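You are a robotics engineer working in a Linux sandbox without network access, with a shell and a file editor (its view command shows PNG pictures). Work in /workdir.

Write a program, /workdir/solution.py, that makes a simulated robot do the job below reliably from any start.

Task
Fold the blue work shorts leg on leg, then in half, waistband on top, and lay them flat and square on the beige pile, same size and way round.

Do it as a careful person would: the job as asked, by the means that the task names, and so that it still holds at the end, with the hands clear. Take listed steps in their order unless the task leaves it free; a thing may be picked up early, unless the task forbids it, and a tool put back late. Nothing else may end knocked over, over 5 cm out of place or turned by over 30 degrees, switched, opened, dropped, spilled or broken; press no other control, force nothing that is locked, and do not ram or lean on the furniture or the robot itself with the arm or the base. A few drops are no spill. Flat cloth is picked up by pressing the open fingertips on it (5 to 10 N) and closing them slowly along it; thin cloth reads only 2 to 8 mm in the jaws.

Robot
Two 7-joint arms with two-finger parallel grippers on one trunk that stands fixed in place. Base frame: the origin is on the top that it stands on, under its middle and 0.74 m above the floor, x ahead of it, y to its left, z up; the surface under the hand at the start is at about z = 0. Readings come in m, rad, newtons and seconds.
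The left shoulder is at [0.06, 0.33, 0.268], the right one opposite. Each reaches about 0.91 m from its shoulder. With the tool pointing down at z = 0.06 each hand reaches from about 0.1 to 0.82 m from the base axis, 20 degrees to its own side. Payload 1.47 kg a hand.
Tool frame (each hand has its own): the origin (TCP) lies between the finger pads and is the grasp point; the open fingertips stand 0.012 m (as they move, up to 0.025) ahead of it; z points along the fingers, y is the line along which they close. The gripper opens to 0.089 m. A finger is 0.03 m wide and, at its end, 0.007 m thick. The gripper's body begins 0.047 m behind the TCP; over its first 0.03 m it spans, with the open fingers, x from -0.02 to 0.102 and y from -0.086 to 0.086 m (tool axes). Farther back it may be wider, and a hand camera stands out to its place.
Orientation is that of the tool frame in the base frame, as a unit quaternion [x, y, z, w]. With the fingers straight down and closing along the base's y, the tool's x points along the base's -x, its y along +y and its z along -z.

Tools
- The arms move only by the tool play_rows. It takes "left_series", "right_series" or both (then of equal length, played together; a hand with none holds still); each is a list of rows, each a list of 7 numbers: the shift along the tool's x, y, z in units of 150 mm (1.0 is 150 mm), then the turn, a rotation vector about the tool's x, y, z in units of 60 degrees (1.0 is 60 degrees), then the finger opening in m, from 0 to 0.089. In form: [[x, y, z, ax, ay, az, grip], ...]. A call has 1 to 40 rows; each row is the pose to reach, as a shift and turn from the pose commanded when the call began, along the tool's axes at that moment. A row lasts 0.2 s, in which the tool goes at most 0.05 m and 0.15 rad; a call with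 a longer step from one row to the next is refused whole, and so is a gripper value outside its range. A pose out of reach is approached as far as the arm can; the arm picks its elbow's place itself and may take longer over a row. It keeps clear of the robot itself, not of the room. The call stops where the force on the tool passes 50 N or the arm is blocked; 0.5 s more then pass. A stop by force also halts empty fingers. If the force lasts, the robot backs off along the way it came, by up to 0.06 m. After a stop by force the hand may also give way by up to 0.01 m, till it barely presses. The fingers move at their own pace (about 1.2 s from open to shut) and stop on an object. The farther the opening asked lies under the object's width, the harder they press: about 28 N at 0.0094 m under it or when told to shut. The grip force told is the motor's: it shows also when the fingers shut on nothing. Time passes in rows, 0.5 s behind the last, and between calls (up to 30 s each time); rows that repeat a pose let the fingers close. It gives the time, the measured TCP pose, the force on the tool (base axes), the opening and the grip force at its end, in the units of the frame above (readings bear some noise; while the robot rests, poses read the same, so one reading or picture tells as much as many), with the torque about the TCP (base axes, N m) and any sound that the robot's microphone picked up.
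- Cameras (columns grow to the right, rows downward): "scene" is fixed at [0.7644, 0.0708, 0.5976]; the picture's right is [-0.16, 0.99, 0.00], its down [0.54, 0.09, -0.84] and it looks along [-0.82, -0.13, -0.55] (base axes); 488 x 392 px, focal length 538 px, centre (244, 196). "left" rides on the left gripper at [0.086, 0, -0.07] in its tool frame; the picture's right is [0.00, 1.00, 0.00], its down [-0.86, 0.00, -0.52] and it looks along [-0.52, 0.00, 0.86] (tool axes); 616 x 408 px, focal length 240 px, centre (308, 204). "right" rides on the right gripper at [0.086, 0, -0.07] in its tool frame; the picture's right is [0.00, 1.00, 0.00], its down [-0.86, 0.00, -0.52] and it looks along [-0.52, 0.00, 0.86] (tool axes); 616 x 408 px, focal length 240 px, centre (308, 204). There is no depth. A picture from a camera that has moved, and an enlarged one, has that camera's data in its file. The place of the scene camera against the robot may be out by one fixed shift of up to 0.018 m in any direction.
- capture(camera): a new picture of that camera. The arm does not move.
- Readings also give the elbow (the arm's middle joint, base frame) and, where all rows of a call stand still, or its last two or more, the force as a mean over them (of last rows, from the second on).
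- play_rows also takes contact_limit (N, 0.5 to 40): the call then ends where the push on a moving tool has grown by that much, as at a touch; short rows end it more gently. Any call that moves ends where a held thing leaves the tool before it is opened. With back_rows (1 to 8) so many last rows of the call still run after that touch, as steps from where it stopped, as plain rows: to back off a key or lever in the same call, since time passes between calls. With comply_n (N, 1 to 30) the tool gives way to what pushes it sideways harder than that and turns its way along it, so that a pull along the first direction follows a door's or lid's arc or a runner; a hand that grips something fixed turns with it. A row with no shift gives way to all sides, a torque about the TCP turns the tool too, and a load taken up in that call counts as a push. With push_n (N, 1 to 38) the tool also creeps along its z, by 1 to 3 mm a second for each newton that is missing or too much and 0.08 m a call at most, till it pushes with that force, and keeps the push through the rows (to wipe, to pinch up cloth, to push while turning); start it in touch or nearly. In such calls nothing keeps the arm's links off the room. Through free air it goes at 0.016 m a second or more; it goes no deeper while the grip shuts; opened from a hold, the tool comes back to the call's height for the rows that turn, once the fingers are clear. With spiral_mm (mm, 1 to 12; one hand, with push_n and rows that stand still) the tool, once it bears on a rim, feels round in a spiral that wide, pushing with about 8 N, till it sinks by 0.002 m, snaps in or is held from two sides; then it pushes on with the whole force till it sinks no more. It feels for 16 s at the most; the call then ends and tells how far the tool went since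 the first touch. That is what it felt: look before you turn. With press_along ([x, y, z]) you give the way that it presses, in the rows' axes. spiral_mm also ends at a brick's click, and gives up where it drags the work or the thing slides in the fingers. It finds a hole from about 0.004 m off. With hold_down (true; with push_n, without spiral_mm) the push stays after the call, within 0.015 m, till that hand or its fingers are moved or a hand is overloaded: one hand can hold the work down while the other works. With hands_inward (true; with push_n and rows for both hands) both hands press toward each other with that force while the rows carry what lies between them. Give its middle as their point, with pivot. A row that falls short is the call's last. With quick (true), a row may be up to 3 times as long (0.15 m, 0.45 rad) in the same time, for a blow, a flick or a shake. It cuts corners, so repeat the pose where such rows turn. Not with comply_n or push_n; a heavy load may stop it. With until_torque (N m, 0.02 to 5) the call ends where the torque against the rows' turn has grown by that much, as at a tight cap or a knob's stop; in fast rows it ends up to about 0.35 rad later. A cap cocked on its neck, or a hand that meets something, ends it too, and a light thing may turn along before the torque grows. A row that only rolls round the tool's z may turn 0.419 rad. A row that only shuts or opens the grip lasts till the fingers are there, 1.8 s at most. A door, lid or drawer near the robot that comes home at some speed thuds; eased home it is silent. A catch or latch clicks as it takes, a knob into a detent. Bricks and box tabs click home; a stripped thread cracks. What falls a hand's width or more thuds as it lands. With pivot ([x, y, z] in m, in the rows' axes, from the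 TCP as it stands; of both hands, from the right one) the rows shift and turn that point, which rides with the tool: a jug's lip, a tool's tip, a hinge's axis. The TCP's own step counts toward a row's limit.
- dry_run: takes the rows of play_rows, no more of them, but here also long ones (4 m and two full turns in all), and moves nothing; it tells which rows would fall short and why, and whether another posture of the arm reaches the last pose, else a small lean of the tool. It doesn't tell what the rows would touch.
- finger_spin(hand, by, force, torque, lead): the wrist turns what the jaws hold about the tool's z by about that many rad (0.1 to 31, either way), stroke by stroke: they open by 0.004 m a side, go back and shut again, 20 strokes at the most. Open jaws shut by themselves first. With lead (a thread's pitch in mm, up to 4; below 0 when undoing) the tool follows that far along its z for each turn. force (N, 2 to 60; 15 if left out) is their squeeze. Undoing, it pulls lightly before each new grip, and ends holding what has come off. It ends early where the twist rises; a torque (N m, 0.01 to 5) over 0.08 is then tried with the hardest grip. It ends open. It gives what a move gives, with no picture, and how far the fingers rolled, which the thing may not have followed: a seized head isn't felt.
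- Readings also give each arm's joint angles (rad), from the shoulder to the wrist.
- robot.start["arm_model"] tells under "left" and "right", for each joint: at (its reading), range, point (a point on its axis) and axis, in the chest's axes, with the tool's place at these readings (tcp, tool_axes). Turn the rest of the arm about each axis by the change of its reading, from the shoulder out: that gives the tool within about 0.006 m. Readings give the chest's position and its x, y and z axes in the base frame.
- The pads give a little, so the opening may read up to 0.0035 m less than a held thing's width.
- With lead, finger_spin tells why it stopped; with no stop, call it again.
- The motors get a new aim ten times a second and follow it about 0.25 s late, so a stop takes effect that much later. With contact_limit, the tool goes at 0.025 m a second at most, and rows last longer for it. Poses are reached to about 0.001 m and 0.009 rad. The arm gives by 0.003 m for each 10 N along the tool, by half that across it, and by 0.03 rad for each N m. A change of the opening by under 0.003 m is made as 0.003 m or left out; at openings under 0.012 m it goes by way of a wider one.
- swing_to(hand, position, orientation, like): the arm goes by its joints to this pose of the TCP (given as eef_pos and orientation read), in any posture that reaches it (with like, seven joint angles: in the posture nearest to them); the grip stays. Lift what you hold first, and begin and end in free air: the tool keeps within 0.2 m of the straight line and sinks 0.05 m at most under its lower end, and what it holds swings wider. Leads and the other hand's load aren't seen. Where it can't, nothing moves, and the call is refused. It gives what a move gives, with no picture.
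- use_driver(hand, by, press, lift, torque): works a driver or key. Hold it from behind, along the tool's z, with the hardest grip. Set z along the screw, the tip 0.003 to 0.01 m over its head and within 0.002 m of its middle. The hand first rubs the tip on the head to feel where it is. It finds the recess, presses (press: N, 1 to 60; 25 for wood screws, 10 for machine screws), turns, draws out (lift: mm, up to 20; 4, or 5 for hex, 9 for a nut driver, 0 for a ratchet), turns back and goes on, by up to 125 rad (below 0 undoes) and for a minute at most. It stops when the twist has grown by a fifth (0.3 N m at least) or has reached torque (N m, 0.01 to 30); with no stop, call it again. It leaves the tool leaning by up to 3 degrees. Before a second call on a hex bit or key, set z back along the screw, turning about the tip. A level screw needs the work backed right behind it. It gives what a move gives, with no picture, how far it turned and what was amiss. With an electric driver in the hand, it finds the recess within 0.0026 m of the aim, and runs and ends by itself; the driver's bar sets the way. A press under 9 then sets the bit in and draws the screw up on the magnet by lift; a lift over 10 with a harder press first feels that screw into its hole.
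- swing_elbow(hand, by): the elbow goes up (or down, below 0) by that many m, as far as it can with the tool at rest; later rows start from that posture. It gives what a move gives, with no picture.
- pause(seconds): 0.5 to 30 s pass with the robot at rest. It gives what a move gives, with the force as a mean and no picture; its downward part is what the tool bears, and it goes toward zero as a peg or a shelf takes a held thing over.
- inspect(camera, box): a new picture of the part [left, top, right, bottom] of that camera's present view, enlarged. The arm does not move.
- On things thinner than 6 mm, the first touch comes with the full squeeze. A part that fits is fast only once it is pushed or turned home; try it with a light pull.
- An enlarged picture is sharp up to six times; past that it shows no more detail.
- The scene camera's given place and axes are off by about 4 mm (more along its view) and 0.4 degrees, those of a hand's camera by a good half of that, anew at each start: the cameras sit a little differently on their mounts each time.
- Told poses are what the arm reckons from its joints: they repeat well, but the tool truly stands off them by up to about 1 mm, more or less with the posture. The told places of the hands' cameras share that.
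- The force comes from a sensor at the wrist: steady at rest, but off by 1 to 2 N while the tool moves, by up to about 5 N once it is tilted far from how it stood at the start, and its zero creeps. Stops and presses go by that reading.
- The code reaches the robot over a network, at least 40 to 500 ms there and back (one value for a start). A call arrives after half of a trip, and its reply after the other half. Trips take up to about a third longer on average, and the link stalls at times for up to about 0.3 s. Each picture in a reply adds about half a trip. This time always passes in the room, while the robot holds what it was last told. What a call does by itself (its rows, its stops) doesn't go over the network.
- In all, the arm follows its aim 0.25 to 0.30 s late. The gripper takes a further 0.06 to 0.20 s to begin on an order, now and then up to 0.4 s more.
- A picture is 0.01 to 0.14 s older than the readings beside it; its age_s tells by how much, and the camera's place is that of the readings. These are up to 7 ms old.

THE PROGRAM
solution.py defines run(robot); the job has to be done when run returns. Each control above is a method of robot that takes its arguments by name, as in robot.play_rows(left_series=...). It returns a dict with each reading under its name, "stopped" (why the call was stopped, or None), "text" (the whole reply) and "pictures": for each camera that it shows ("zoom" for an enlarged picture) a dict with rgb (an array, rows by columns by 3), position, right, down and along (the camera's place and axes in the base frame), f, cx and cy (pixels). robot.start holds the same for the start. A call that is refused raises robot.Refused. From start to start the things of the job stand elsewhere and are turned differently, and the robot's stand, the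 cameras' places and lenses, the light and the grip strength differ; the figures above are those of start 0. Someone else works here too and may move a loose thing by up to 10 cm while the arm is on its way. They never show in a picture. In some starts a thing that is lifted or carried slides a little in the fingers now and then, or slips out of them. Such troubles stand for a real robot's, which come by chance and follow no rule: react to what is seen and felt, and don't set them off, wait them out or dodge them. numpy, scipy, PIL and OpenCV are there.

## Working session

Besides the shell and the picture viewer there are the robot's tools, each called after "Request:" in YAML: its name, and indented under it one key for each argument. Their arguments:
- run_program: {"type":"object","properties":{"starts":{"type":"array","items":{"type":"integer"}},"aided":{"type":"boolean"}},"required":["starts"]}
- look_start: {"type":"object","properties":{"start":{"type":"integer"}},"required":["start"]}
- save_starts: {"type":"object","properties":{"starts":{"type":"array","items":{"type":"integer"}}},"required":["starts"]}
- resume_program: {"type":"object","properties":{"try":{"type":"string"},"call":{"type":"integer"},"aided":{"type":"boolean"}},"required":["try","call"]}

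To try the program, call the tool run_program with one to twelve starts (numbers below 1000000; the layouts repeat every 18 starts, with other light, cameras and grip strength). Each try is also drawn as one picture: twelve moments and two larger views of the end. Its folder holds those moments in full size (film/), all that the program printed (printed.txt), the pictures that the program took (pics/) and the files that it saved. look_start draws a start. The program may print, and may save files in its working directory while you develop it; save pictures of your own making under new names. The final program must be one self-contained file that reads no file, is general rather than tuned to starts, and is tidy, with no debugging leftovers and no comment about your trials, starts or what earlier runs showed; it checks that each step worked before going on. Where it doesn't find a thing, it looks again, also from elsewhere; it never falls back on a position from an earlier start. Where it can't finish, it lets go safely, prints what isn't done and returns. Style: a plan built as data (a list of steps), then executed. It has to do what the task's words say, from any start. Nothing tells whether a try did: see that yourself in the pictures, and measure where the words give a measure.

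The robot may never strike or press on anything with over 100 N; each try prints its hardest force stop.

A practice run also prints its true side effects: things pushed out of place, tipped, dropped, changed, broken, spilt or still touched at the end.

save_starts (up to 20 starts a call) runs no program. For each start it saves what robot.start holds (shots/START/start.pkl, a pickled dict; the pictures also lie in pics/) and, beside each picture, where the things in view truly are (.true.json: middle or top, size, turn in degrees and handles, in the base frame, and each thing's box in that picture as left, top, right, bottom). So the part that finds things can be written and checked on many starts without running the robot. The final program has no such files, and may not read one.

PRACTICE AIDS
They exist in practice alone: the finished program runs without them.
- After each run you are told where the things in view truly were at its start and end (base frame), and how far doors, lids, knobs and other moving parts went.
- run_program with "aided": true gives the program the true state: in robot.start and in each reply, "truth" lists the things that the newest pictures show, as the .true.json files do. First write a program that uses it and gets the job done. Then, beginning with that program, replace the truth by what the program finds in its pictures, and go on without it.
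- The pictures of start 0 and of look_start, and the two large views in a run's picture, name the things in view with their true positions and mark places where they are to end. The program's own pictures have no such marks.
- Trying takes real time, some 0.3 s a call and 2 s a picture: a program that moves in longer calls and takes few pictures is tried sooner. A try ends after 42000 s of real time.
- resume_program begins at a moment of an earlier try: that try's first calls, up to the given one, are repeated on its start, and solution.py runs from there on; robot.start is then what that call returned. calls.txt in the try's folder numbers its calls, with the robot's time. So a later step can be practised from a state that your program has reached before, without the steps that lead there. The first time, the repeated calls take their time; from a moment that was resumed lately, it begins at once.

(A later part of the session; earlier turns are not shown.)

```bash
cd /workdir; ls; ls dev; wc -l dev/*.py; cat dev/core.py
```

```text
dev
pics
runs
shots
solution.py
start0
__pycache__
base.py
cmd
core.py
dbg.py
exp.py
idle
job.py
kin.py
live.py
mockrun.py
mont.py
old
prim.py
see.py
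send
tops.py
waitall
  152 dev/base.py
  228 dev/core.py
   35 dev/dbg.py
   56 dev/exp.py
  345 dev/job.py
   69 dev/kin.py
   30 dev/live.py
   50 dev/mockrun.py
   18 dev/mont.py
  111 dev/prim.py
  123 dev/see.py
   26 dev/tops.py
 1243 total
import math

import cv2
import numpy as np
from scipy import ndimage as ndi
from scipy.spatial.transform import Rotation as Rot

HANDS = ("left", "right")
OTHER = {"left": "right", "right": "left"}
SIDE = {"left": 1.0, "right": -1.0}
OPEN = 0.089
DOWN = np.diag([-1.0, 1.0, -1.0])
MAST = np.array([-0.02, 0.0])
HEADROOM = 0.6


class Trouble(Exception):
    """A step did not work out."""


def unit(v):
    v = np.asarray(v, float)
    return v / max(np.linalg.norm(v), 1e-9)


def wrap(angle):
    return (angle + math.pi) % (2 * math.pi) - math.pi


def heading(v):
    return math.atan2(v[1], v[0])


def toward(angle):
    return np.array([math.cos(angle), math.sin(angle)])


def left_of(v):
    return np.array([-v[1], v[0]])


def matrix(pose):
    """Tool axes of a pose [x, y, z, lean_x, lean_y, yaw].

    The fingers point down, leant by |lean| toward (lean_x, lean_y); yaw is the heading of the camera's side."""
    swing = Rot.from_rotvec([pose[4], -pose[3], 0.0])
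    return (swing * Rot.from_rotvec([0.0, 0.0, pose[5] + math.pi])).as_matrix() @ DOWN


def as_pose(position, axes, near_yaw):
    z = axes[:, 2]
    lean = unit(z[:2]) * math.acos(np.clip(-z[2], -1, 1))
    x = Rot.from_rotvec([-lean[1], lean[0], 0.0]).apply(axes[:, 0])
    return np.r_[position, lean, near_yaw + wrap(heading(x) - near_yaw)]


class Arm:
    """One arm's kinematics, from the model that the robot gives at the start."""

    def __init__(self, start, hand):
        model, chest = start["arm_model"][hand], np.array(start["chest position"])
        self.at, self.range = np.array(model["at"]), np.array(model["range"])
        self.points = np.array(model["point"]) + chest
        self.axes = np.array([unit(a) for a in model["axis"]])
        self.tcp = np.array(model["tcp"]) + chest
        self.tool = Rot.from_matrix(np.array(model["tool_axes"]).T).as_matrix()
        self.shoulder = self.points[0]

    def forward(self, q):
        turns = Rot.from_rotvec(self.axes * (q - self.at)[:, None]).as_matrix()
        R, t, points, axes = np.eye(3), np.zeros(3), [], []
        for turn, point, axis in zip(turns, self.points, self.axes):
            points.append(R @ point + t)
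            axes.append(R @ axis)
            t = R @ (point - turn @ point) + t
            R = R @ turn
        return R @ self.tcp + t, R @ self.tool, np.array(points), np.array(axes)

    def swivel(self, q):
        """Angle of the elbow round the line from shoulder to wrist: 0 on top, positive to the arm's left."""
        points = self.forward(q)[2]
        line = unit(points[4] - points[0])
        left = unit(np.r_[left_of(line), 0.0])
        elbow = points[3] - points[0]
        return math.atan2(elbow @ left, elbow @ np.cross(line, left))

    def solve(self, q, pose, swivel=None, rounds=40):
        """Joint angles for a pose, going from q by the least joint motion; also what is left of the error."""
        axes_wanted = matrix(pose)
        for _ in range(rounds):
            tcp, tool, points, axes = self.forward(q)
            error = np.r_[pose[:3] - tcp, 0.3 * Rot.from_matrix(axes_wanted @ tool.T).as_rotvec()]
            J = np.r_[np.cross(axes, tcp - points).T, 0.3 * axes.T]
            if swivel is not None:
                now = self.swivel(q)
                J = np.r_[J, [[0.1 * (self.swivel(q + 1e-3 * e) - now) / 1e-3 for e in np.eye(7)]]]
                error = np.r_[error, 0.1 * (swivel - now)]
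            if np.linalg.norm(error) < 5e-4:
                break
            step = J.T @ np.linalg.solve(J @ J.T + 1e-4 * np.eye(len(J)), error)
            q = np.clip(q + step * min(1.0, 0.3 / abs(step).max()), *self.range.T)
        return q, np.linalg.norm(error)

    def links(self, q):
        """Points along the arm from the shoulder to the TCP."""
        tcp, _, p, _ = self.forward(q)
        chain = np.array([p[0], p[2], p[3], p[4], p[6], tcp])
        return np.concatenate([np.linspace(a, b, 7) for a, b in zip(chain, chain[1:])])

    def bearing(self, point):
        return heading(np.asarray(point)[:2] - self.shoulder[:2])

    def pose(self, point, yaw=None):
        """Fingers down at a point, leant toward or away from the shoulder only as far as reach needs."""
        bearing = self.bearing(point)
        out, up = np.linalg.norm(np.asarray(point)[:2] - self.shoulder[:2]), point[2] - self.shoulder[2]
        leans = np.radians(np.arange(-40, 110, 0.5))
        wrist = np.hypot(out - 0.247 * np.sin(leans) - 0.076 * np.cos(leans),
                         up + 0.247 * np.cos(leans) - 0.076 * np.sin(leans))
        miss = np.maximum(np.maximum(0.175 - wrist, wrist - 0.61), 0)
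        lean = leans[np.argmin(1000 * miss + abs(leans))]
        return np.r_[point, lean * toward(bearing), bearing if yaw is None else bearing + wrap(yaw - bearing)]


class Rig:
    """Both arms: paths as lists of poses, grips and pictures."""

    def __init__(self, robot):
        self.robot, self.reading = robot, robot.start
        self.arm = {h: Arm(robot.start, h) for h in HANDS}
        self.grip = {h: OPEN for h in HANDS}
        self.fence = {h: (np.array([0.0, SIDE[h]]), abs(self.arm[h].shoulder[1])) for h in HANDS}
        self.yaw = {h: self.arm[h].bearing(self.read(h, "eef_pos")) for h in HANDS}

    def read(self, hand, key):
        return np.array(self.reading[f"{hand}_{key}"], float)

    def where(self, hand):
        axes = Rot.from_quat(self.read(hand, "orientation")).as_matrix()
        return as_pose(self.read(hand, "eef_pos"), axes, self.yaw[hand])

    def picture(self, camera):
        return self.robot.capture(camera=camera)["pictures"][camera]

    def play(self, poses, grips=None, **options):
        """Plays one pose a row for each hand named."""
        count = len(next(iter(poses.values())))
        still = grips is not None
        grips = grips or {h: [self.grip[h]] * count for h in poses}
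        first = 0
        while first < count:
            last = min(first + 40, count)
            if not still:
                for hand in self.fence.keys() & poses.keys():
                    last = first + self.tuck_elbow(hand, poses[hand][first:last])
            series = {}
            for hand, path in poses.items():
                base = self.where(hand)
                axes = matrix(base)
                series[hand + "_series"] = [
                    np.r_[axes.T @ (p[:3] - base[:3]) / 0.15,
                          Rot.from_matrix(axes.T @ matrix(p)).as_rotvec() / math.radians(60), width].tolist()
                    for p, width in zip(path[first:last], grips[hand][first:last])]
                self.yaw[hand], self.grip[hand] = path[last - 1][5], grips[hand][last - 1]
            self.reading = self.robot.play_rows(**series, **options)
            if self.reading["stopped"]:
                raise Trouble(self.reading["stopped"])
            first = last

    def clear_rows(self, hand, q, path):
        """How many rows of a path the arm can follow from q with its high links inside the fence, off the mast."""
        arm, (normal, limit) = self.arm[hand], self.fence[hand]
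        for done, pose in enumerate(path):
            q, error = arm.solve(q, pose, rounds=8)
            links = arm.links(q)
            room = np.hypot(np.maximum(limit - links[:, :2] @ normal, 0), np.maximum(HEADROOM - links[:, 2], 0))
            mast = np.linalg.norm(links[:, :2] - MAST, axis=1)
            if error > 0.005 or room.min() < 0.065 or mast.min() < 0.11 or SIDE[hand] * arm.swivel(q) > -0.12:
                return done
        return len(path)

    def tuck_elbow(self, hand, path):
        """Turns the elbow so that as much as possible of the path is clear; gives that number of rows."""
        arm, q, here = self.arm[hand], self.read(hand, "joint angles"), self.where(hand)
        best, target = self.clear_rows(hand, q, path), q
        for swivel in sorted(-SIDE[hand] * np.arange(0.25, 1.2, 0.15), key=lambda s: abs(s + 0.55 * SIDE[hand])):
            if best == len(path):
                break
            posture = arm.solve(q, here, swivel)[0]
            rows = self.clear_rows(hand, posture, [here, *path]) - 1
            if rows > best + 1 or rows == len(path):
                best, target = rows, posture
        rise = arm.forward(target)[2][3, 2] - arm.forward(q)[2][3, 2]
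        if abs(rise) > 0.004:
            self.reading = self.robot.swing_elbow(hand=hand, by=float(rise))
        return max(best, min(3, len(path)))

    def move(self, ways, speed=0.2, ease=False, **options):
        """Goes through the given poses (as many for each hand) at up to speed m/s."""
        knots = {h: np.array([self.where(h), *way]) for h, way in ways.items()}
        steps = [np.diff(k, axis=0) for k in knots.values()]
        length = np.max([np.maximum(np.linalg.norm(s[:, :3], axis=1), np.linalg.norm(s[:, 3:], axis=1) / 3.1)
                         for s in steps], axis=0)
        rows = np.maximum(length / (0.2 * speed), 1e-3)
        marks = np.r_[0, np.cumsum(rows if ease else np.ceil(rows))]
        if ease:
            count = math.ceil(marks[-1]) + 2
            pace = np.minimum(np.minimum(np.arange(1, count + 1), np.arange(count, 0, -1)), 3.0)
            ticks = np.cumsum(pace) / pace.sum() * marks[-1]
        else:
            ticks = np.arange(1, marks[-1] + 1)
        if speed > 0.22:
            options["quick"] = True
        self.play({h: np.array([np.interp(ticks, marks, column) for column in k.T]).T for h, k in knots.items()}, **options)

    def set_grips(self, widths):
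        self.play({h: [self.where(h)] for h in widths}, {h: [w] for h, w in widths.items()})

    def swing(self, hand, pose, swivel):
        """Goes to a pose by the joints, into the upright posture with the elbow at the given swivel."""
        arm = self.arm[hand]
        seed = np.array([-SIDE[hand] * arm.bearing(pose), -0.2, 0.0, 2.1, 0.0, 1.2, 0.0])
        q = arm.solve(seed, arm.pose(pose[:3]), 0.0)[0]
        for share in (0.33, 0.67, 1.0):
            q = arm.solve(q, share * pose + (1 - share) * arm.pose(pose[:3]), share * swivel)[0]
        self.reading = self.robot.swing_to(hand=hand, position=pose[:3].tolist(), like=q.tolist(),
                                           orientation=Rot.from_matrix(matrix(pose)).as_quat().tolist())
        self.yaw[hand] = pose[5]
```

```bash
cd /workdir; cat dev/see.py; cat dev/job.py
```

```text
from core import *

CELL = 0.0025
GRID = np.stack(np.meshgrid(np.arange(-0.2, 0.9, CELL), np.arange(-0.9, 0.9, CELL), indexing="ij"), -1)
PILE_TOP = 0.032
POSTS = [((0.06, 0.33), 0.07), ((0.06, -0.33), 0.07), (MAST, 0.05)]


def project(picture, points):
    offset = points - np.array(picture["position"])
    depth = np.maximum(offset @ np.array(picture["along"]), 1e-3)
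    return np.stack([picture["cx"] - 0.5 + picture["f"] * (offset @ np.array(picture["right"])) / depth,
                     picture["cy"] - 0.5 + picture["f"] * (offset @ np.array(picture["down"])) / depth], -1)


def colours(picture):
    """Warmth (log of red over blue, which shade hardly changes) and brightness of each pixel."""
    rgb = cv2.GaussianBlur(np.asarray(picture["rgb"], np.float32), (0, 0), 0.7) + 4
    return np.log(rgb[..., 0] / rgb[..., 2]), rgb.max(-1)


def from_above(picture, image, height):
    """An image resampled on GRID in the level plane at that height; NaN where it is not in view."""
    pixels = project(picture, np.dstack([GRID, np.full(GRID.shape[:2], height)])).astype(np.float32)
    return cv2.remap(image.astype(np.float32), pixels, None, cv2.INTER_LINEAR, borderValue=math.nan)


def table_tone(picture):
    """Warmth and brightness of the bare table: the commonest bright tone just in front of the robot."""
    near = (abs(GRID[..., 0] - 0.33) < 0.2) & (abs(GRID[..., 1]) < 0.42)
    warmth, light = (from_above(picture, image, 0.0)[near] for image in colours(picture))
    bright = light > 0.7 * np.nanpercentile(light, 90)
    counts, edges = np.histogram(warmth[bright], np.arange(-0.35, 0.35, 0.005))
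    tone = edges[np.argmax(ndi.gaussian_filter1d(counts.astype(float), 2))] + 0.0025
    return tone, np.median(light[bright & (abs(warmth - tone) < 0.03)])


def blueness(picture, tone):
    """1 on blue cloth and 0 elsewhere."""
    warmth, light = colours(picture)
    core = ndi.binary_opening((warmth < tone[0] - 0.42) & (light > 0.1 * tone[1]), np.ones((2, 2)))
    return ndi.binary_dilation(core, iterations=2) & (warmth < tone[0] - 0.25)


def largest(mask):
    labels, count = ndi.label(mask)
    return labels == 1 + np.argmax(np.bincount(labels.ravel())[1:]) if count else mask


class Box:
    """A rectangle on the table plane: its middle, its first axis and its size along and across that axis."""

    def __init__(self, middle, axis, size):
        self.middle, self.axis, self.size = np.array(middle), np.array(axis), np.array(size)

    def local(self, points):
        return (np.asarray(points)[..., :2] - self.middle) @ np.array([self.axis, left_of(self.axis)]).T

    def inside(self, points):
        """How far points are inside the rectangle (negative outside)."""
        return (self.size / 2 - abs(self.local(points))).min(-1)


def find_table(pictures, tones):
    """The rectangle along whose sides the table's tone ends most sharply."""
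    step, reach = 0.0075, 1.05
    bins = np.arange(-reach, reach, step)
    views = []
    for hand, picture in pictures.items():
        warmth, light = (ndi.gaussian_filter(from_above(picture, image, 0.0), 1.5) for image in colours(picture))
        warmth, light = warmth - tones[hand][0], np.log(light / tones[hand][1])
        views.append((warmth / 0.04 - light / 0.2, (abs(warmth) < 0.1) & (light > -0.6) & (SIDE[hand] * GRID[..., 1] > 0)))
    best = (-np.inf, None)
    for angle in np.radians(np.arange(-45, 45, 1.0)):
        axes = np.array([toward(angle), left_of(toward(angle))])
        cells = ((np.stack(np.meshgrid(bins, bins, indexing="ij"), -1) @ axes - GRID[0, 0]) / CELL).astype(np.float32)
        edges = np.zeros((2, 2, len(bins), len(bins)))
        for floorness, tablelike in views:
            f, ok = (cv2.remap(m.astype(np.float32), cells[..., 1], cells[..., 0], cv2.INTER_NEAREST) for m in (floorness, tablelike))
            for k in (0, 1):
                for end, out in enumerate((-1, 1)):
                    rise = np.nan_to_num(np.roll(f, -out, k) - np.roll(f, out, k))
                    edge = np.clip(rise - 0.3, 0, 1) * np.roll(ok, out, k) * np.roll(ok, 4 * out, k) * np.roll(ok, 8 * out, k)
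                    edges[k, end] += edge.T if k else edge
        seed = np.searchsorted(bins, axes @ [0.25, 0.0])
        spans = [[c - 25, c + 25] for c in seed]
        scores = np.zeros((2, 2))
        for k in (0, 1, 0, 1):
            lines = edges[k][..., slice(*spans[1 - k])].sum(-1)
            spans[k] = [np.argmax(lines[0, :seed[k] - 20]), seed[k] + 20 + np.argmax(lines[1, seed[k] + 20:])]
            scores[k] = lines[[0, 1], spans[k]]
        if scores.sum() > best[0]:
            ends = bins[np.array(spans)]
            best = (scores.sum(), Box(ends.mean(1) @ axes, axes[0], ends[:, 1] - ends[:, 0]))
    return best[1]


def cloth_mask(picture, tone, table, height=0.008):
    mask = (from_above(picture, blueness(picture, tone), height) > 0.5) & (table.inside(GRID) > 0.004)
    return ndi.binary_fill_holes(largest(mask))


def find_pile(picture, tone, table):
    """The pile as a Box whose axis runs from its waistband to its fold, and the side (+1: left of that axis)
    on which the outer seams lie. The waistband is narrower than the rest, which leaves one corner empty."""
    warmth, light = (from_above(picture, image, PILE_TOP - 0.006) for image in colours(picture))
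    mask = (warmth > tone[0] + 0.17) & (light > 0.25 * tone[1]) & (table.inside(GRID) > 0.01)
    mask = ndi.binary_fill_holes(largest(ndi.binary_opening(mask, iterations=3)))
    points = GRID[mask]
    if not 0.06 < len(points) * CELL ** 2 < 0.11:
        return None
    best = None
    for angle in np.radians(np.arange(0, 90, 0.5)):
        axes = np.array([toward(angle), left_of(toward(angle))])
        low, high = np.percentile(points[::3] @ axes.T, [0.7, 99.3], axis=0)
        if best is None or np.prod(high - low) < np.prod(best.size):
            best = Box((low + high) / 2 @ axes, axes[0], high - low)
    if best.size[0] > best.size[1]:
        best = Box(best.middle, left_of(best.axis), best.size[::-1])
    local = best.local(points)
    signs = [np.array([a, b]) for a in (-1, 1) for b in (-1, 1)]
    empty = min(signs, key=lambda s: (local * s > best.size / 2 - 0.09).all(1).sum())
    return Box(best.middle, -empty[0] * best.axis, best.size), -empty[0] * empty[1]
from see import *

WAIST, LENGTH = 0.187, 0.53
OUTLINE = np.array([(0, 0.187), (0.04, 0.19), (0.15, 0.245), (0.27, 0.275), (0.465, 0.30), (0.53, 0.06), (0.36, 0.0)])
OUTLINE = np.r_[OUTLINE, OUTLINE[-2::-1] * [1, -1]]
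TIPS = 0.025
CAMERA = np.array([0.086, 0.0, -0.07])


def fill(polygon, step=0.025):
    low, high = polygon.min(0), polygon.max(0)
    points = np.stack(np.meshgrid(*(np.arange(a + step / 2, b, step) for a, b in zip(low, high))), -1).reshape(-1, 2)
    return points[[cv2.pointPolygonTest(polygon.astype(np.float32), tuple(map(float, p)), False) >= 0 for p in points]]


def frame(origin, axis, local):
    return np.asarray(origin) + np.asarray(local) @ np.array([axis, left_of(axis)])


def inward(mask, tip):
    points = GRID[mask]
    near = points[np.linalg.norm(points - tip, axis=1) < 0.06]
    return unit((near if len(near) else points).mean(0) - tip)


class Job:
    def __init__(self, robot):
        self.rig = Rig(robot)
        self.arm = self.rig.arm
        self.held = set()

    def note(self, *a):
        pass

    # ------------------------------------------------------------ looking
    def view_pose(self, hand, xy, height, pitch=0.28):
        pose = np.r_[xy, height, pitch, 0.0, 0.0]
        pose[:3] -= matrix(pose) @ CAMERA
        return pose

    def look_round(self):
        rig = self.rig
        for hand in sorted(HANDS, key=lambda h: SIDE[h] * rig.where(h)[1]):
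            rig.swing(hand, self.view_pose(hand, [0.43, 0.16 * SIDE[hand]], 0.57, 0.3), -0.55 * SIDE[hand])
        pictures = {h: rig.picture(h) for h in HANDS}
        self.tone = {h: table_tone(p) for h, p in pictures.items()}
        self.table = find_table(pictures, self.tone)
        piles = {h: find_pile(p, self.tone[h], self.table) for h, p in pictures.items()}
        piles = {h: p for h, p in piles.items() if p}
        if not piles:
            raise Trouble("the beige pile is not in view")
        self.near = max(piles, key=lambda h: SIDE[h] * piles[h][0].middle[1])
        self.pile, self.seam_side = piles[self.near]
        self.near = "left" if self.pile.middle[1] > 0 else "right"
        self.free = OTHER[self.near]
        k = int(np.argmax(self.table.size))
        along = [self.table.axis, left_of(self.table.axis)][k]
        along = along * np.sign(along @ (self.pile.middle - self.table.middle))
        limit = along @ self.table.middle + self.table.size[k] / 2 - 0.08
        rig.fence = {h: (along, limit) for h in HANDS if limit - along @ self.arm[h].shoulder[:2] < 0.2}
        points = GRID[::8, ::8].reshape(-1, 2)
        points = points[(points[:, 0] > 0.33) & (abs(points[:, 1]) < 0.27)]
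        self.spot = points[np.argmax(np.minimum(self.table.inside(points), 0.1 - self.pile.inside(points))
                                     - 0.2 * abs(points[:, 0] - 0.37) - 0.1 * abs(points[:, 1]))]
        self.mask = cloth_mask(pictures[self.free], self.tone[self.free], self.table, 0.03)
        self.note("round", self.table.middle, self.table.size, self.pile.middle, self.pile.axis, self.seam_side, self.spot, rig.fence)
        for hand in HANDS:
            if hand not in rig.fence:
                rig.swing(hand, rig.where(hand), 0.0)

    def pile_view(self):
        return self.view_pose(self.near, self.pile.middle + [0.06, -0.03 * SIDE[self.near]], 0.47, 0.22)

    def survey(self, about=None):
        rig = self.rig
        about = self.spot if about is None else about
        goals = {self.free: self.view_pose(self.free, [about[0] + 0.02, np.clip(about[1], -0.3, 0.3)], 0.68), self.near: self.pile_view()}
        apart = SIDE[self.near] * (goals[self.near][1] - goals[self.free][1])
        goals[self.near][1] += SIDE[self.near] * max(0.3 - apart, 0)
        ways = {}
        for hand in HANDS:
            up = rig.where(hand)
            up[2] = max(up[2], 0.14)
            ways[hand] = [up, goals[hand]]
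        rig.move(ways, 0.45)
        self.mask = cloth_mask(rig.picture(self.free), self.tone[self.free], self.table)

    # ------------------------------------------------------------ grasping
    def closing_yaw(self, hand, point, direction, wish=None):
        wish = self.arm[hand].bearing(point) if wish is None else wish
        return wish + wrap(2 * (heading(direction) + math.pi / 2 - wish)) / 2

    def floor(self, point):
        return PILE_TOP if self.pile.inside(point) > -0.035 else 0.0

    def pinch(self, spots, width=0.05, above=0.008):
        """spots: hand -> (point, yaw)."""
        rig, ways = self.rig, {}
        for hand, (point, yaw) in spots.items():
            rig.grip[hand] = width
            ways[hand] = [self.arm[hand].pose([*point, z + self.floor(point)], yaw) for z in (0.1, TIPS + above)]
        rig.move({h: w[:1] for h, w in ways.items()}, 0.45)
        rig.move({h: w[1:] for h, w in ways.items()}, 0.15)
        widths = width * np.array([1, 1, 0.67, 0.33, 0])
        rig.play({h: [rig.where(h)] * len(widths) for h in spots}, {h: widths for h in spots}, push_n=6)
        self.note("pinch", {h: (rig.read(h, "eef_pos"), rig.read(h, "width")) for h in spots})
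        self.held |= {h for h in spots if rig.read(h, "width") > 0.001}
        if not self.held >= set(spots):
            raise Trouble("the pinch caught nothing")

    def release(self, hands, width=0.05):
        self.held -= set(hands)
        self.rig.set_grips({h: width for h in hands})

    def hang_pose(self, hand, height=0.86):
        shoulder = self.arm[hand].shoulder[:2]
        out = self.spot - shoulder
        return self.arm[hand].pose([*(shoulder + unit(out) * np.clip(np.linalg.norm(out), 0.36, 0.6)), height])

    def side_pose(self, hand, point, lean=1.35):
        return np.r_[point, 0.0, -SIDE[hand] * lean, SIDE[hand] * math.pi / 2]

    def pick_up(self):
        rig, hand = self.rig, self.free
        depth = ndi.distance_transform_edt(self.mask) * CELL
        points = GRID[(depth > 0.03) & (depth < 0.04)]
        point = points[np.argmax(points @ toward(self.first_angle) - 5 * np.maximum(0.27 - np.linalg.norm(points - self.arm[hand].shoulder[:2], axis=1), 0))]
        if SIDE[hand] * (point[1] - rig.where(self.near)[1]) < 0.25:
            rig.move({self.near: [self.pile_view()]}, 0.45)
        self.pinch({hand: (point, self.arm[hand].bearing(point))}, above=0.015)
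        up, top = rig.where(hand), self.hang_pose(hand, 0.8)
        up[2] += 0.1
        rig.move({hand: [up, self.arm[hand].pose([*top[:2], 0.5]), top]}, 0.3, ease=True)

    def find_tip(self, hand, height):
        """The lowest point of the hanging cloth, from side views of the free hand's camera."""
        rig, top = self.rig, self.rig.where(OTHER[hand])
        axis = top[:2] + 0.02 * top[3:5]
        voxels = np.stack(np.meshgrid(*(np.arange(c - 0.2, c + 0.2, 0.005) for c in axis),
                                      np.arange(0.03, top[2] - 0.15, 0.005), indexing="ij"), -1).astype(np.float32)
        seen, empty = np.zeros(voxels.shape[:3], int), np.zeros(voxels.shape[:3], bool)

        def carve():
            picture = rig.picture(hand)
            pixels = np.rint(project(picture, voxels)).astype(int)
            blue = ndi.binary_dilation(blueness(picture, self.tone[hand]), iterations=2)
            hidden = colours(picture)[1] < 0.35 * self.tone[hand][1]
            hidden[:int(picture["cy"] + 0.08 * picture["f"])] = False
            hidden = ndi.binary_dilation(ndi.binary_opening(hidden & ~blue, iterations=2), iterations=5) & ~blue
            state = np.pad(np.where(blue, 1, np.where(hidden, 0, -1)), 1)
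            state = state[np.clip(pixels[..., 1] + 1, 0, len(state) - 1), np.clip(pixels[..., 0] + 1, 0, state.shape[1] - 1)]
            seen[state > 0] += 1
            empty[state < 0] = True

        def lowest():
            solid = largest((seen >= 2) & ~empty)
            if solid.sum() < 200:
                raise Trouble("the hanging shorts are not in view")
            bottom = np.flatnonzero(solid.any((0, 1)))[0]
            labels = ndi.label(solid[..., bottom:bottom + 6])[0]
            tip = labels == np.bincount(labels[..., 0][labels[..., 0] > 0]).argmax()
            return np.r_[voxels[..., bottom:bottom + 6, :][tip].mean(0)[:2], voxels[0, 0, bottom, 2]]

        rig.grip[hand] = OPEN
        for shift in (0.19, -0.06):
            rig.move({hand: [self.side_pose(hand, [axis[0] + shift, axis[1] + 0.25 * SIDE[hand], height], 1.25)]}, 0.4)
            carve()
        tip = lowest()
        self.note("tip1", tip)
        rig.move({hand: [self.side_pose(hand, [tip[0], axis[1] + 0.25 * SIDE[hand], tip[2] + 0.03]),
                         self.side_pose(hand, tip + [0.0, 0.14 * SIDE[hand], 0.02])]}, 0.3)
        carve()
        tip = lowest()
        self.note("tip2", tip)
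        return tip

    def take_lowest(self, hand, height):
        rig = self.rig
        tip = self.find_tip(hand, height)
        rig.move({hand: [self.side_pose(hand, tip + [0.0, 0.08 * SIDE[hand], 0.02]),
                         self.side_pose(hand, tip + [0.0, -0.003 * SIDE[hand], 0.025])]}, 0.12)
        rig.set_grips({hand: 0.0})
        self.note("took", rig.read(hand, "width"))
        if rig.read(hand, "width") < 0.001:
            raise Trouble("the lowest corner was missed")
        self.held.add(hand)
        return np.linalg.norm(rig.where(hand)[:3] - rig.where(OTHER[hand])[:3])

    def hand_over(self, hand):
        """hand holds the lowest corner: it goes up while the other comes down and lets go."""
        rig, other = self.rig, OTHER[hand]
        top, low, high = self.hang_pose(hand), rig.where(hand), rig.where(other)
        middle = (low[:3] + high[:3]) / 2
        aside = np.array([0.0, 0.14 * SIDE[hand], 0.0])
        rig.move({hand: [self.side_pose(hand, middle + aside), top],
                  other: [self.arm[other].pose(middle - aside), self.side_pose(other, top[:3] - 1.5 * aside - [0, 0, 0.25], 0.6)]}, 0.3, ease=True)
        self.release([other], OPEN)

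    # ------------------------------------------------------------ laying out
    def place(self, half, body, spots):
        """Where to lay cloth that is held 2 * half wide: the middle between the hands and the way it trails."""
        best = (-np.inf, None)
        middles = GRID[::8, ::8].reshape(-1, 2)
        middles = middles[(abs(middles[:, 0] - 0.25) < 0.17) & (abs(middles[:, 1]) < 0.4)][:, None]
        for angle in np.radians(np.arange(-50, 51, 10)):
            axis = toward(angle)
            cloth = frame(middles, axis, body)
            posts = np.min([np.linalg.norm(cloth - c, axis=-1) - r for c, r in POSTS], axis=0)
            score = ((self.table.inside(cloth) > 0) - 0.4 * (self.pile.inside(cloth) > 0) - 8.0 * (posts < 0.015)).mean(1)
            for local, hands, weight in spots + [((0, SIDE[h] * half), [h], 0.0) for h in HANDS]:
                point = frame(middles[:, 0], axis, local)
                score -= weight * (np.maximum(0.06 - self.table.inside(point), 0) + np.maximum(0.06 + self.pile.inside(point), 0))
                for hand in hands:
                    out = np.linalg.norm(point - self.arm[hand].shoulder[:2], axis=-1)
                    score -= 10 * (np.maximum(0.21 - out, 0) + np.maximum(out - 0.68, 0)) + 2 * np.maximum(0.26 - out, 0)
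            score -= 0.1 * abs(angle)
            if score.max() > best[0]:
                best = (score.max(), (middles[np.argmax(score), 0], axis))
        self.note("place", best)
        return best[1]

    def pair(self, middle, axis, half, height, turn=0.0):
        """Poses for both hands on a level line across axis; turn sets their cameras that far outward."""
        return {h: self.arm[h].pose([*frame(middle, axis, (0, SIDE[h] * half)), height], heading(axis) + SIDE[h] * turn) for h in HANDS}

    def move_pairs(self, pairs, speed, **options):
        self.rig.move({h: [p[h] for p in pairs] for h in HANDS}, speed, **options)

    def tension(self, axis):
        return (self.rig.read("right", "wrist_force") - self.rig.read("left", "wrist_force"))[:2] @ left_of(axis) / 2

    def stretch(self, middle, axis, half, height, most, turn):
        slack = self.tension(axis)
        while half < most:
            half += 0.0125
            self.move_pairs([self.pair(middle, axis, half, height, turn)], 0.1)
            self.note("stretch", half, self.tension(axis), slack)
            if self.tension(axis) > 2.5:
                break
        return half

    def shake(self, middle, axis, half, height, turn):
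        pairs = [self.pair(middle + s * axis, axis, half, height + z, turn) for s, z in [(0.05, 0.03), (-0.05, -0.03)] * 2 + [(0, 0)]]
        self.move_pairs(pairs, 0.7)

    def lay(self, middle, axis, half, depth, turn):
        """Drags the cloth hanging between the hands onto the table so that it trails along axis."""
        start = depth + 0.08
        while max(np.linalg.norm(frame(middle, axis, (start, SIDE[h] * half)) - self.arm[h].shoulder[:2]) for h in HANDS) > 0.74:
            start -= 0.01
        end = max(self.floor(frame(middle, axis, (0, s * half))) for s in (-1, 1)) + TIPS + 0.012
        self.move_pairs([self.pair(middle + start * axis, axis, half, depth + 0.05, turn)], 0.25, ease=True)
        self.move_pairs([self.pair(middle + s * axis, axis, half, z, turn)
                         for s, z in ((start - 0.04, min(start - 0.1, depth)), (0.12, 0.05 + end), (0, end))], 0.2, ease=True)
        self.release(HANDS)

    def spread_wide(self, span):
        body = fill(np.array([(0, 0.32), (0.36, 0.17), (0.36, -0.17), (0, -0.32)]))
        middle, axis = self.place(0.32, body, [((0.33, s * 0.17), [h], 8) for h, s in SIDE.items()] + [((0, s * 0.3), [], 2) for s in (-1, 1)])
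        over = middle + 0.24 * axis
        half = span / 2 - 0.05
        rig = self.rig
        goal = self.pair(over, axis, half, 0.46, 0.8)
        via = {h: (goal[h] + rig.where(h)) / 2 for h in HANDS}
        for h in HANDS:
            via[h][2] = 0.75 * goal[h][2] + 0.25 * rig.where(h)[2]
        self.move_pairs([via, goal], 0.3, ease=True)
        half = self.stretch(over, axis, half, 0.46, 0.37, 0.8)
        if self.shaking:
            self.shake(over, axis, half - 0.005, 0.46, 0.8)
        self.lay(middle, axis, half - 0.005, 0.38, 0.8)
        self.laid = (middle, axis, half)
        self.survey(middle + 0.2 * axis)

    def pinch_corners(self, tips, inset=0.02, width=0.05, wish=None):
        spots = {}
        for hand, tip in tips.items():
            way = inward(self.mask, tip)
            spots[hand] = (tip + inset * way, self.closing_yaw(hand, tip, way, wish and wish[hand]))
        self.pinch(spots, width)

    def lift(self, over, axis, half, height, turn):
        rig = self.rig
        goal = self.pair(over, axis, half, height, turn)
        up, via = {}, {}
        for h in HANDS:
            up[h] = rig.where(h) + [0, 0, 0.08, 0, 0, 0]
            point = (goal[h][:3] + up[h][:3]) / 2
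            via[h] = self.arm[h].pose([*point[:2], 0.65 * height], (goal[h][5] + up[h][5]) / 2)
        self.move_pairs([up, via, goal], 0.25, ease=True)

    def lay_by_waist(self, tips):
        self.pinch_corners(tips)
        carrier = "right" if self.seam_side > 0 else "left"
        outer = -SIDE[carrier]
        self.carrier = carrier if self.pile.axis[0] > 0 else OTHER[carrier]
        c, o = self.carrier, OTHER[self.carrier]
        middle, axis = self.place(0.17, fill(OUTLINE), [((0.02, 0.17 * SIDE[c]), [c], 8), ((0.02, 0.0), [c], 8), ((0.02, 0.17 * SIDE[o]), HANDS, 8)])
        over = middle + 0.2 * axis
        self.lift(over, axis, 0.14, 0.58, -0.6)
        half = self.stretch(over, axis, 0.14, 0.58, 0.22, -0.6)
        if self.shaking:
            self.shake(over, axis, half - 0.005, 0.58, -0.6)
        self.lay(middle, axis, half - 0.004, LENGTH, -0.6)
        self.laid = (middle, axis, half)
        self.survey(middle + 0.15 * axis)

    def fold_legs(self, moving, staying):
        rig, hand = self.rig, self.carrier
        self.pinch_corners({hand: moving})
        start = rig.where(hand)
        middle, across = (moving + staying) / 2, unit(staying - moving)
        offset = start[:2] - middle
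        radius = -offset @ across
        turn = 2 * wrap(2 * (heading(across) + math.pi / 2 - start[5])) / 2
        way = []
        for share in np.linspace(0, 1, 9)[1:]:
            point = middle + offset + across * radius * (1 - math.cos(math.pi * share))
            way.append(self.arm[hand].pose([*point, TIPS + 0.015 + 0.85 * radius * math.sin(math.pi * share)], start[5] + share * turn))
        rig.move({hand: way}, 0.15, ease=True)
        self.release([hand])
        self.survey(self.laid[0] + 0.15 * self.laid[1])

    def onto_pile(self, fold_end, seam_end):
        rig, c = self.rig, self.carrier
        self.pinch_corners({c: fold_end, OTHER[c]: seam_end}, 0.022, 0.056, {h: heading(self.laid[1]) + 0.8 * SIDE[h] for h in HANDS})
        half = np.linalg.norm(rig.where("left")[:2] - rig.where("right")[:2]) / 2
        pile = self.pile
        along = pile.axis
        facing = along * np.sign(along[0])
        corner = frame(pile.middle, along, (-pile.size[0] / 2, -self.seam_side * pile.size[1] / 2))
        origin = frame(corner, along, (0, self.seam_side * WAIST / 2))
        self.lift(self.laid[0] + 0.12 * self.laid[1], self.laid[1], half, 0.62, 0.8)
        if self.shaking:
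            self.shake(self.laid[0] + 0.12 * self.laid[1], self.laid[1], half, 0.62, 0.8)
        rig.picture("scene")
        at = lambda s, h: self.pair(origin + s * along, facing, half, PILE_TOP + TIPS + h, 0.8)
        self.move_pairs([at(0.0, 0.56)], 0.2, ease=True)
        rig.picture("scene")
        self.move_pairs([at(0.0, 0.53), at(0.05, 0.48), at(0.10, 0.44), at(0.28, 0.255)], 0.12, ease=True)
        rig.picture("scene")
        self.move_pairs([at(0.27, 0.245), at(0.17, 0.185), at(0.07, 0.09), at(0.015, 0.02)], 0.12, ease=True)
        self.release(HANDS)
        self.survey()
        rig.picture(self.near)
```

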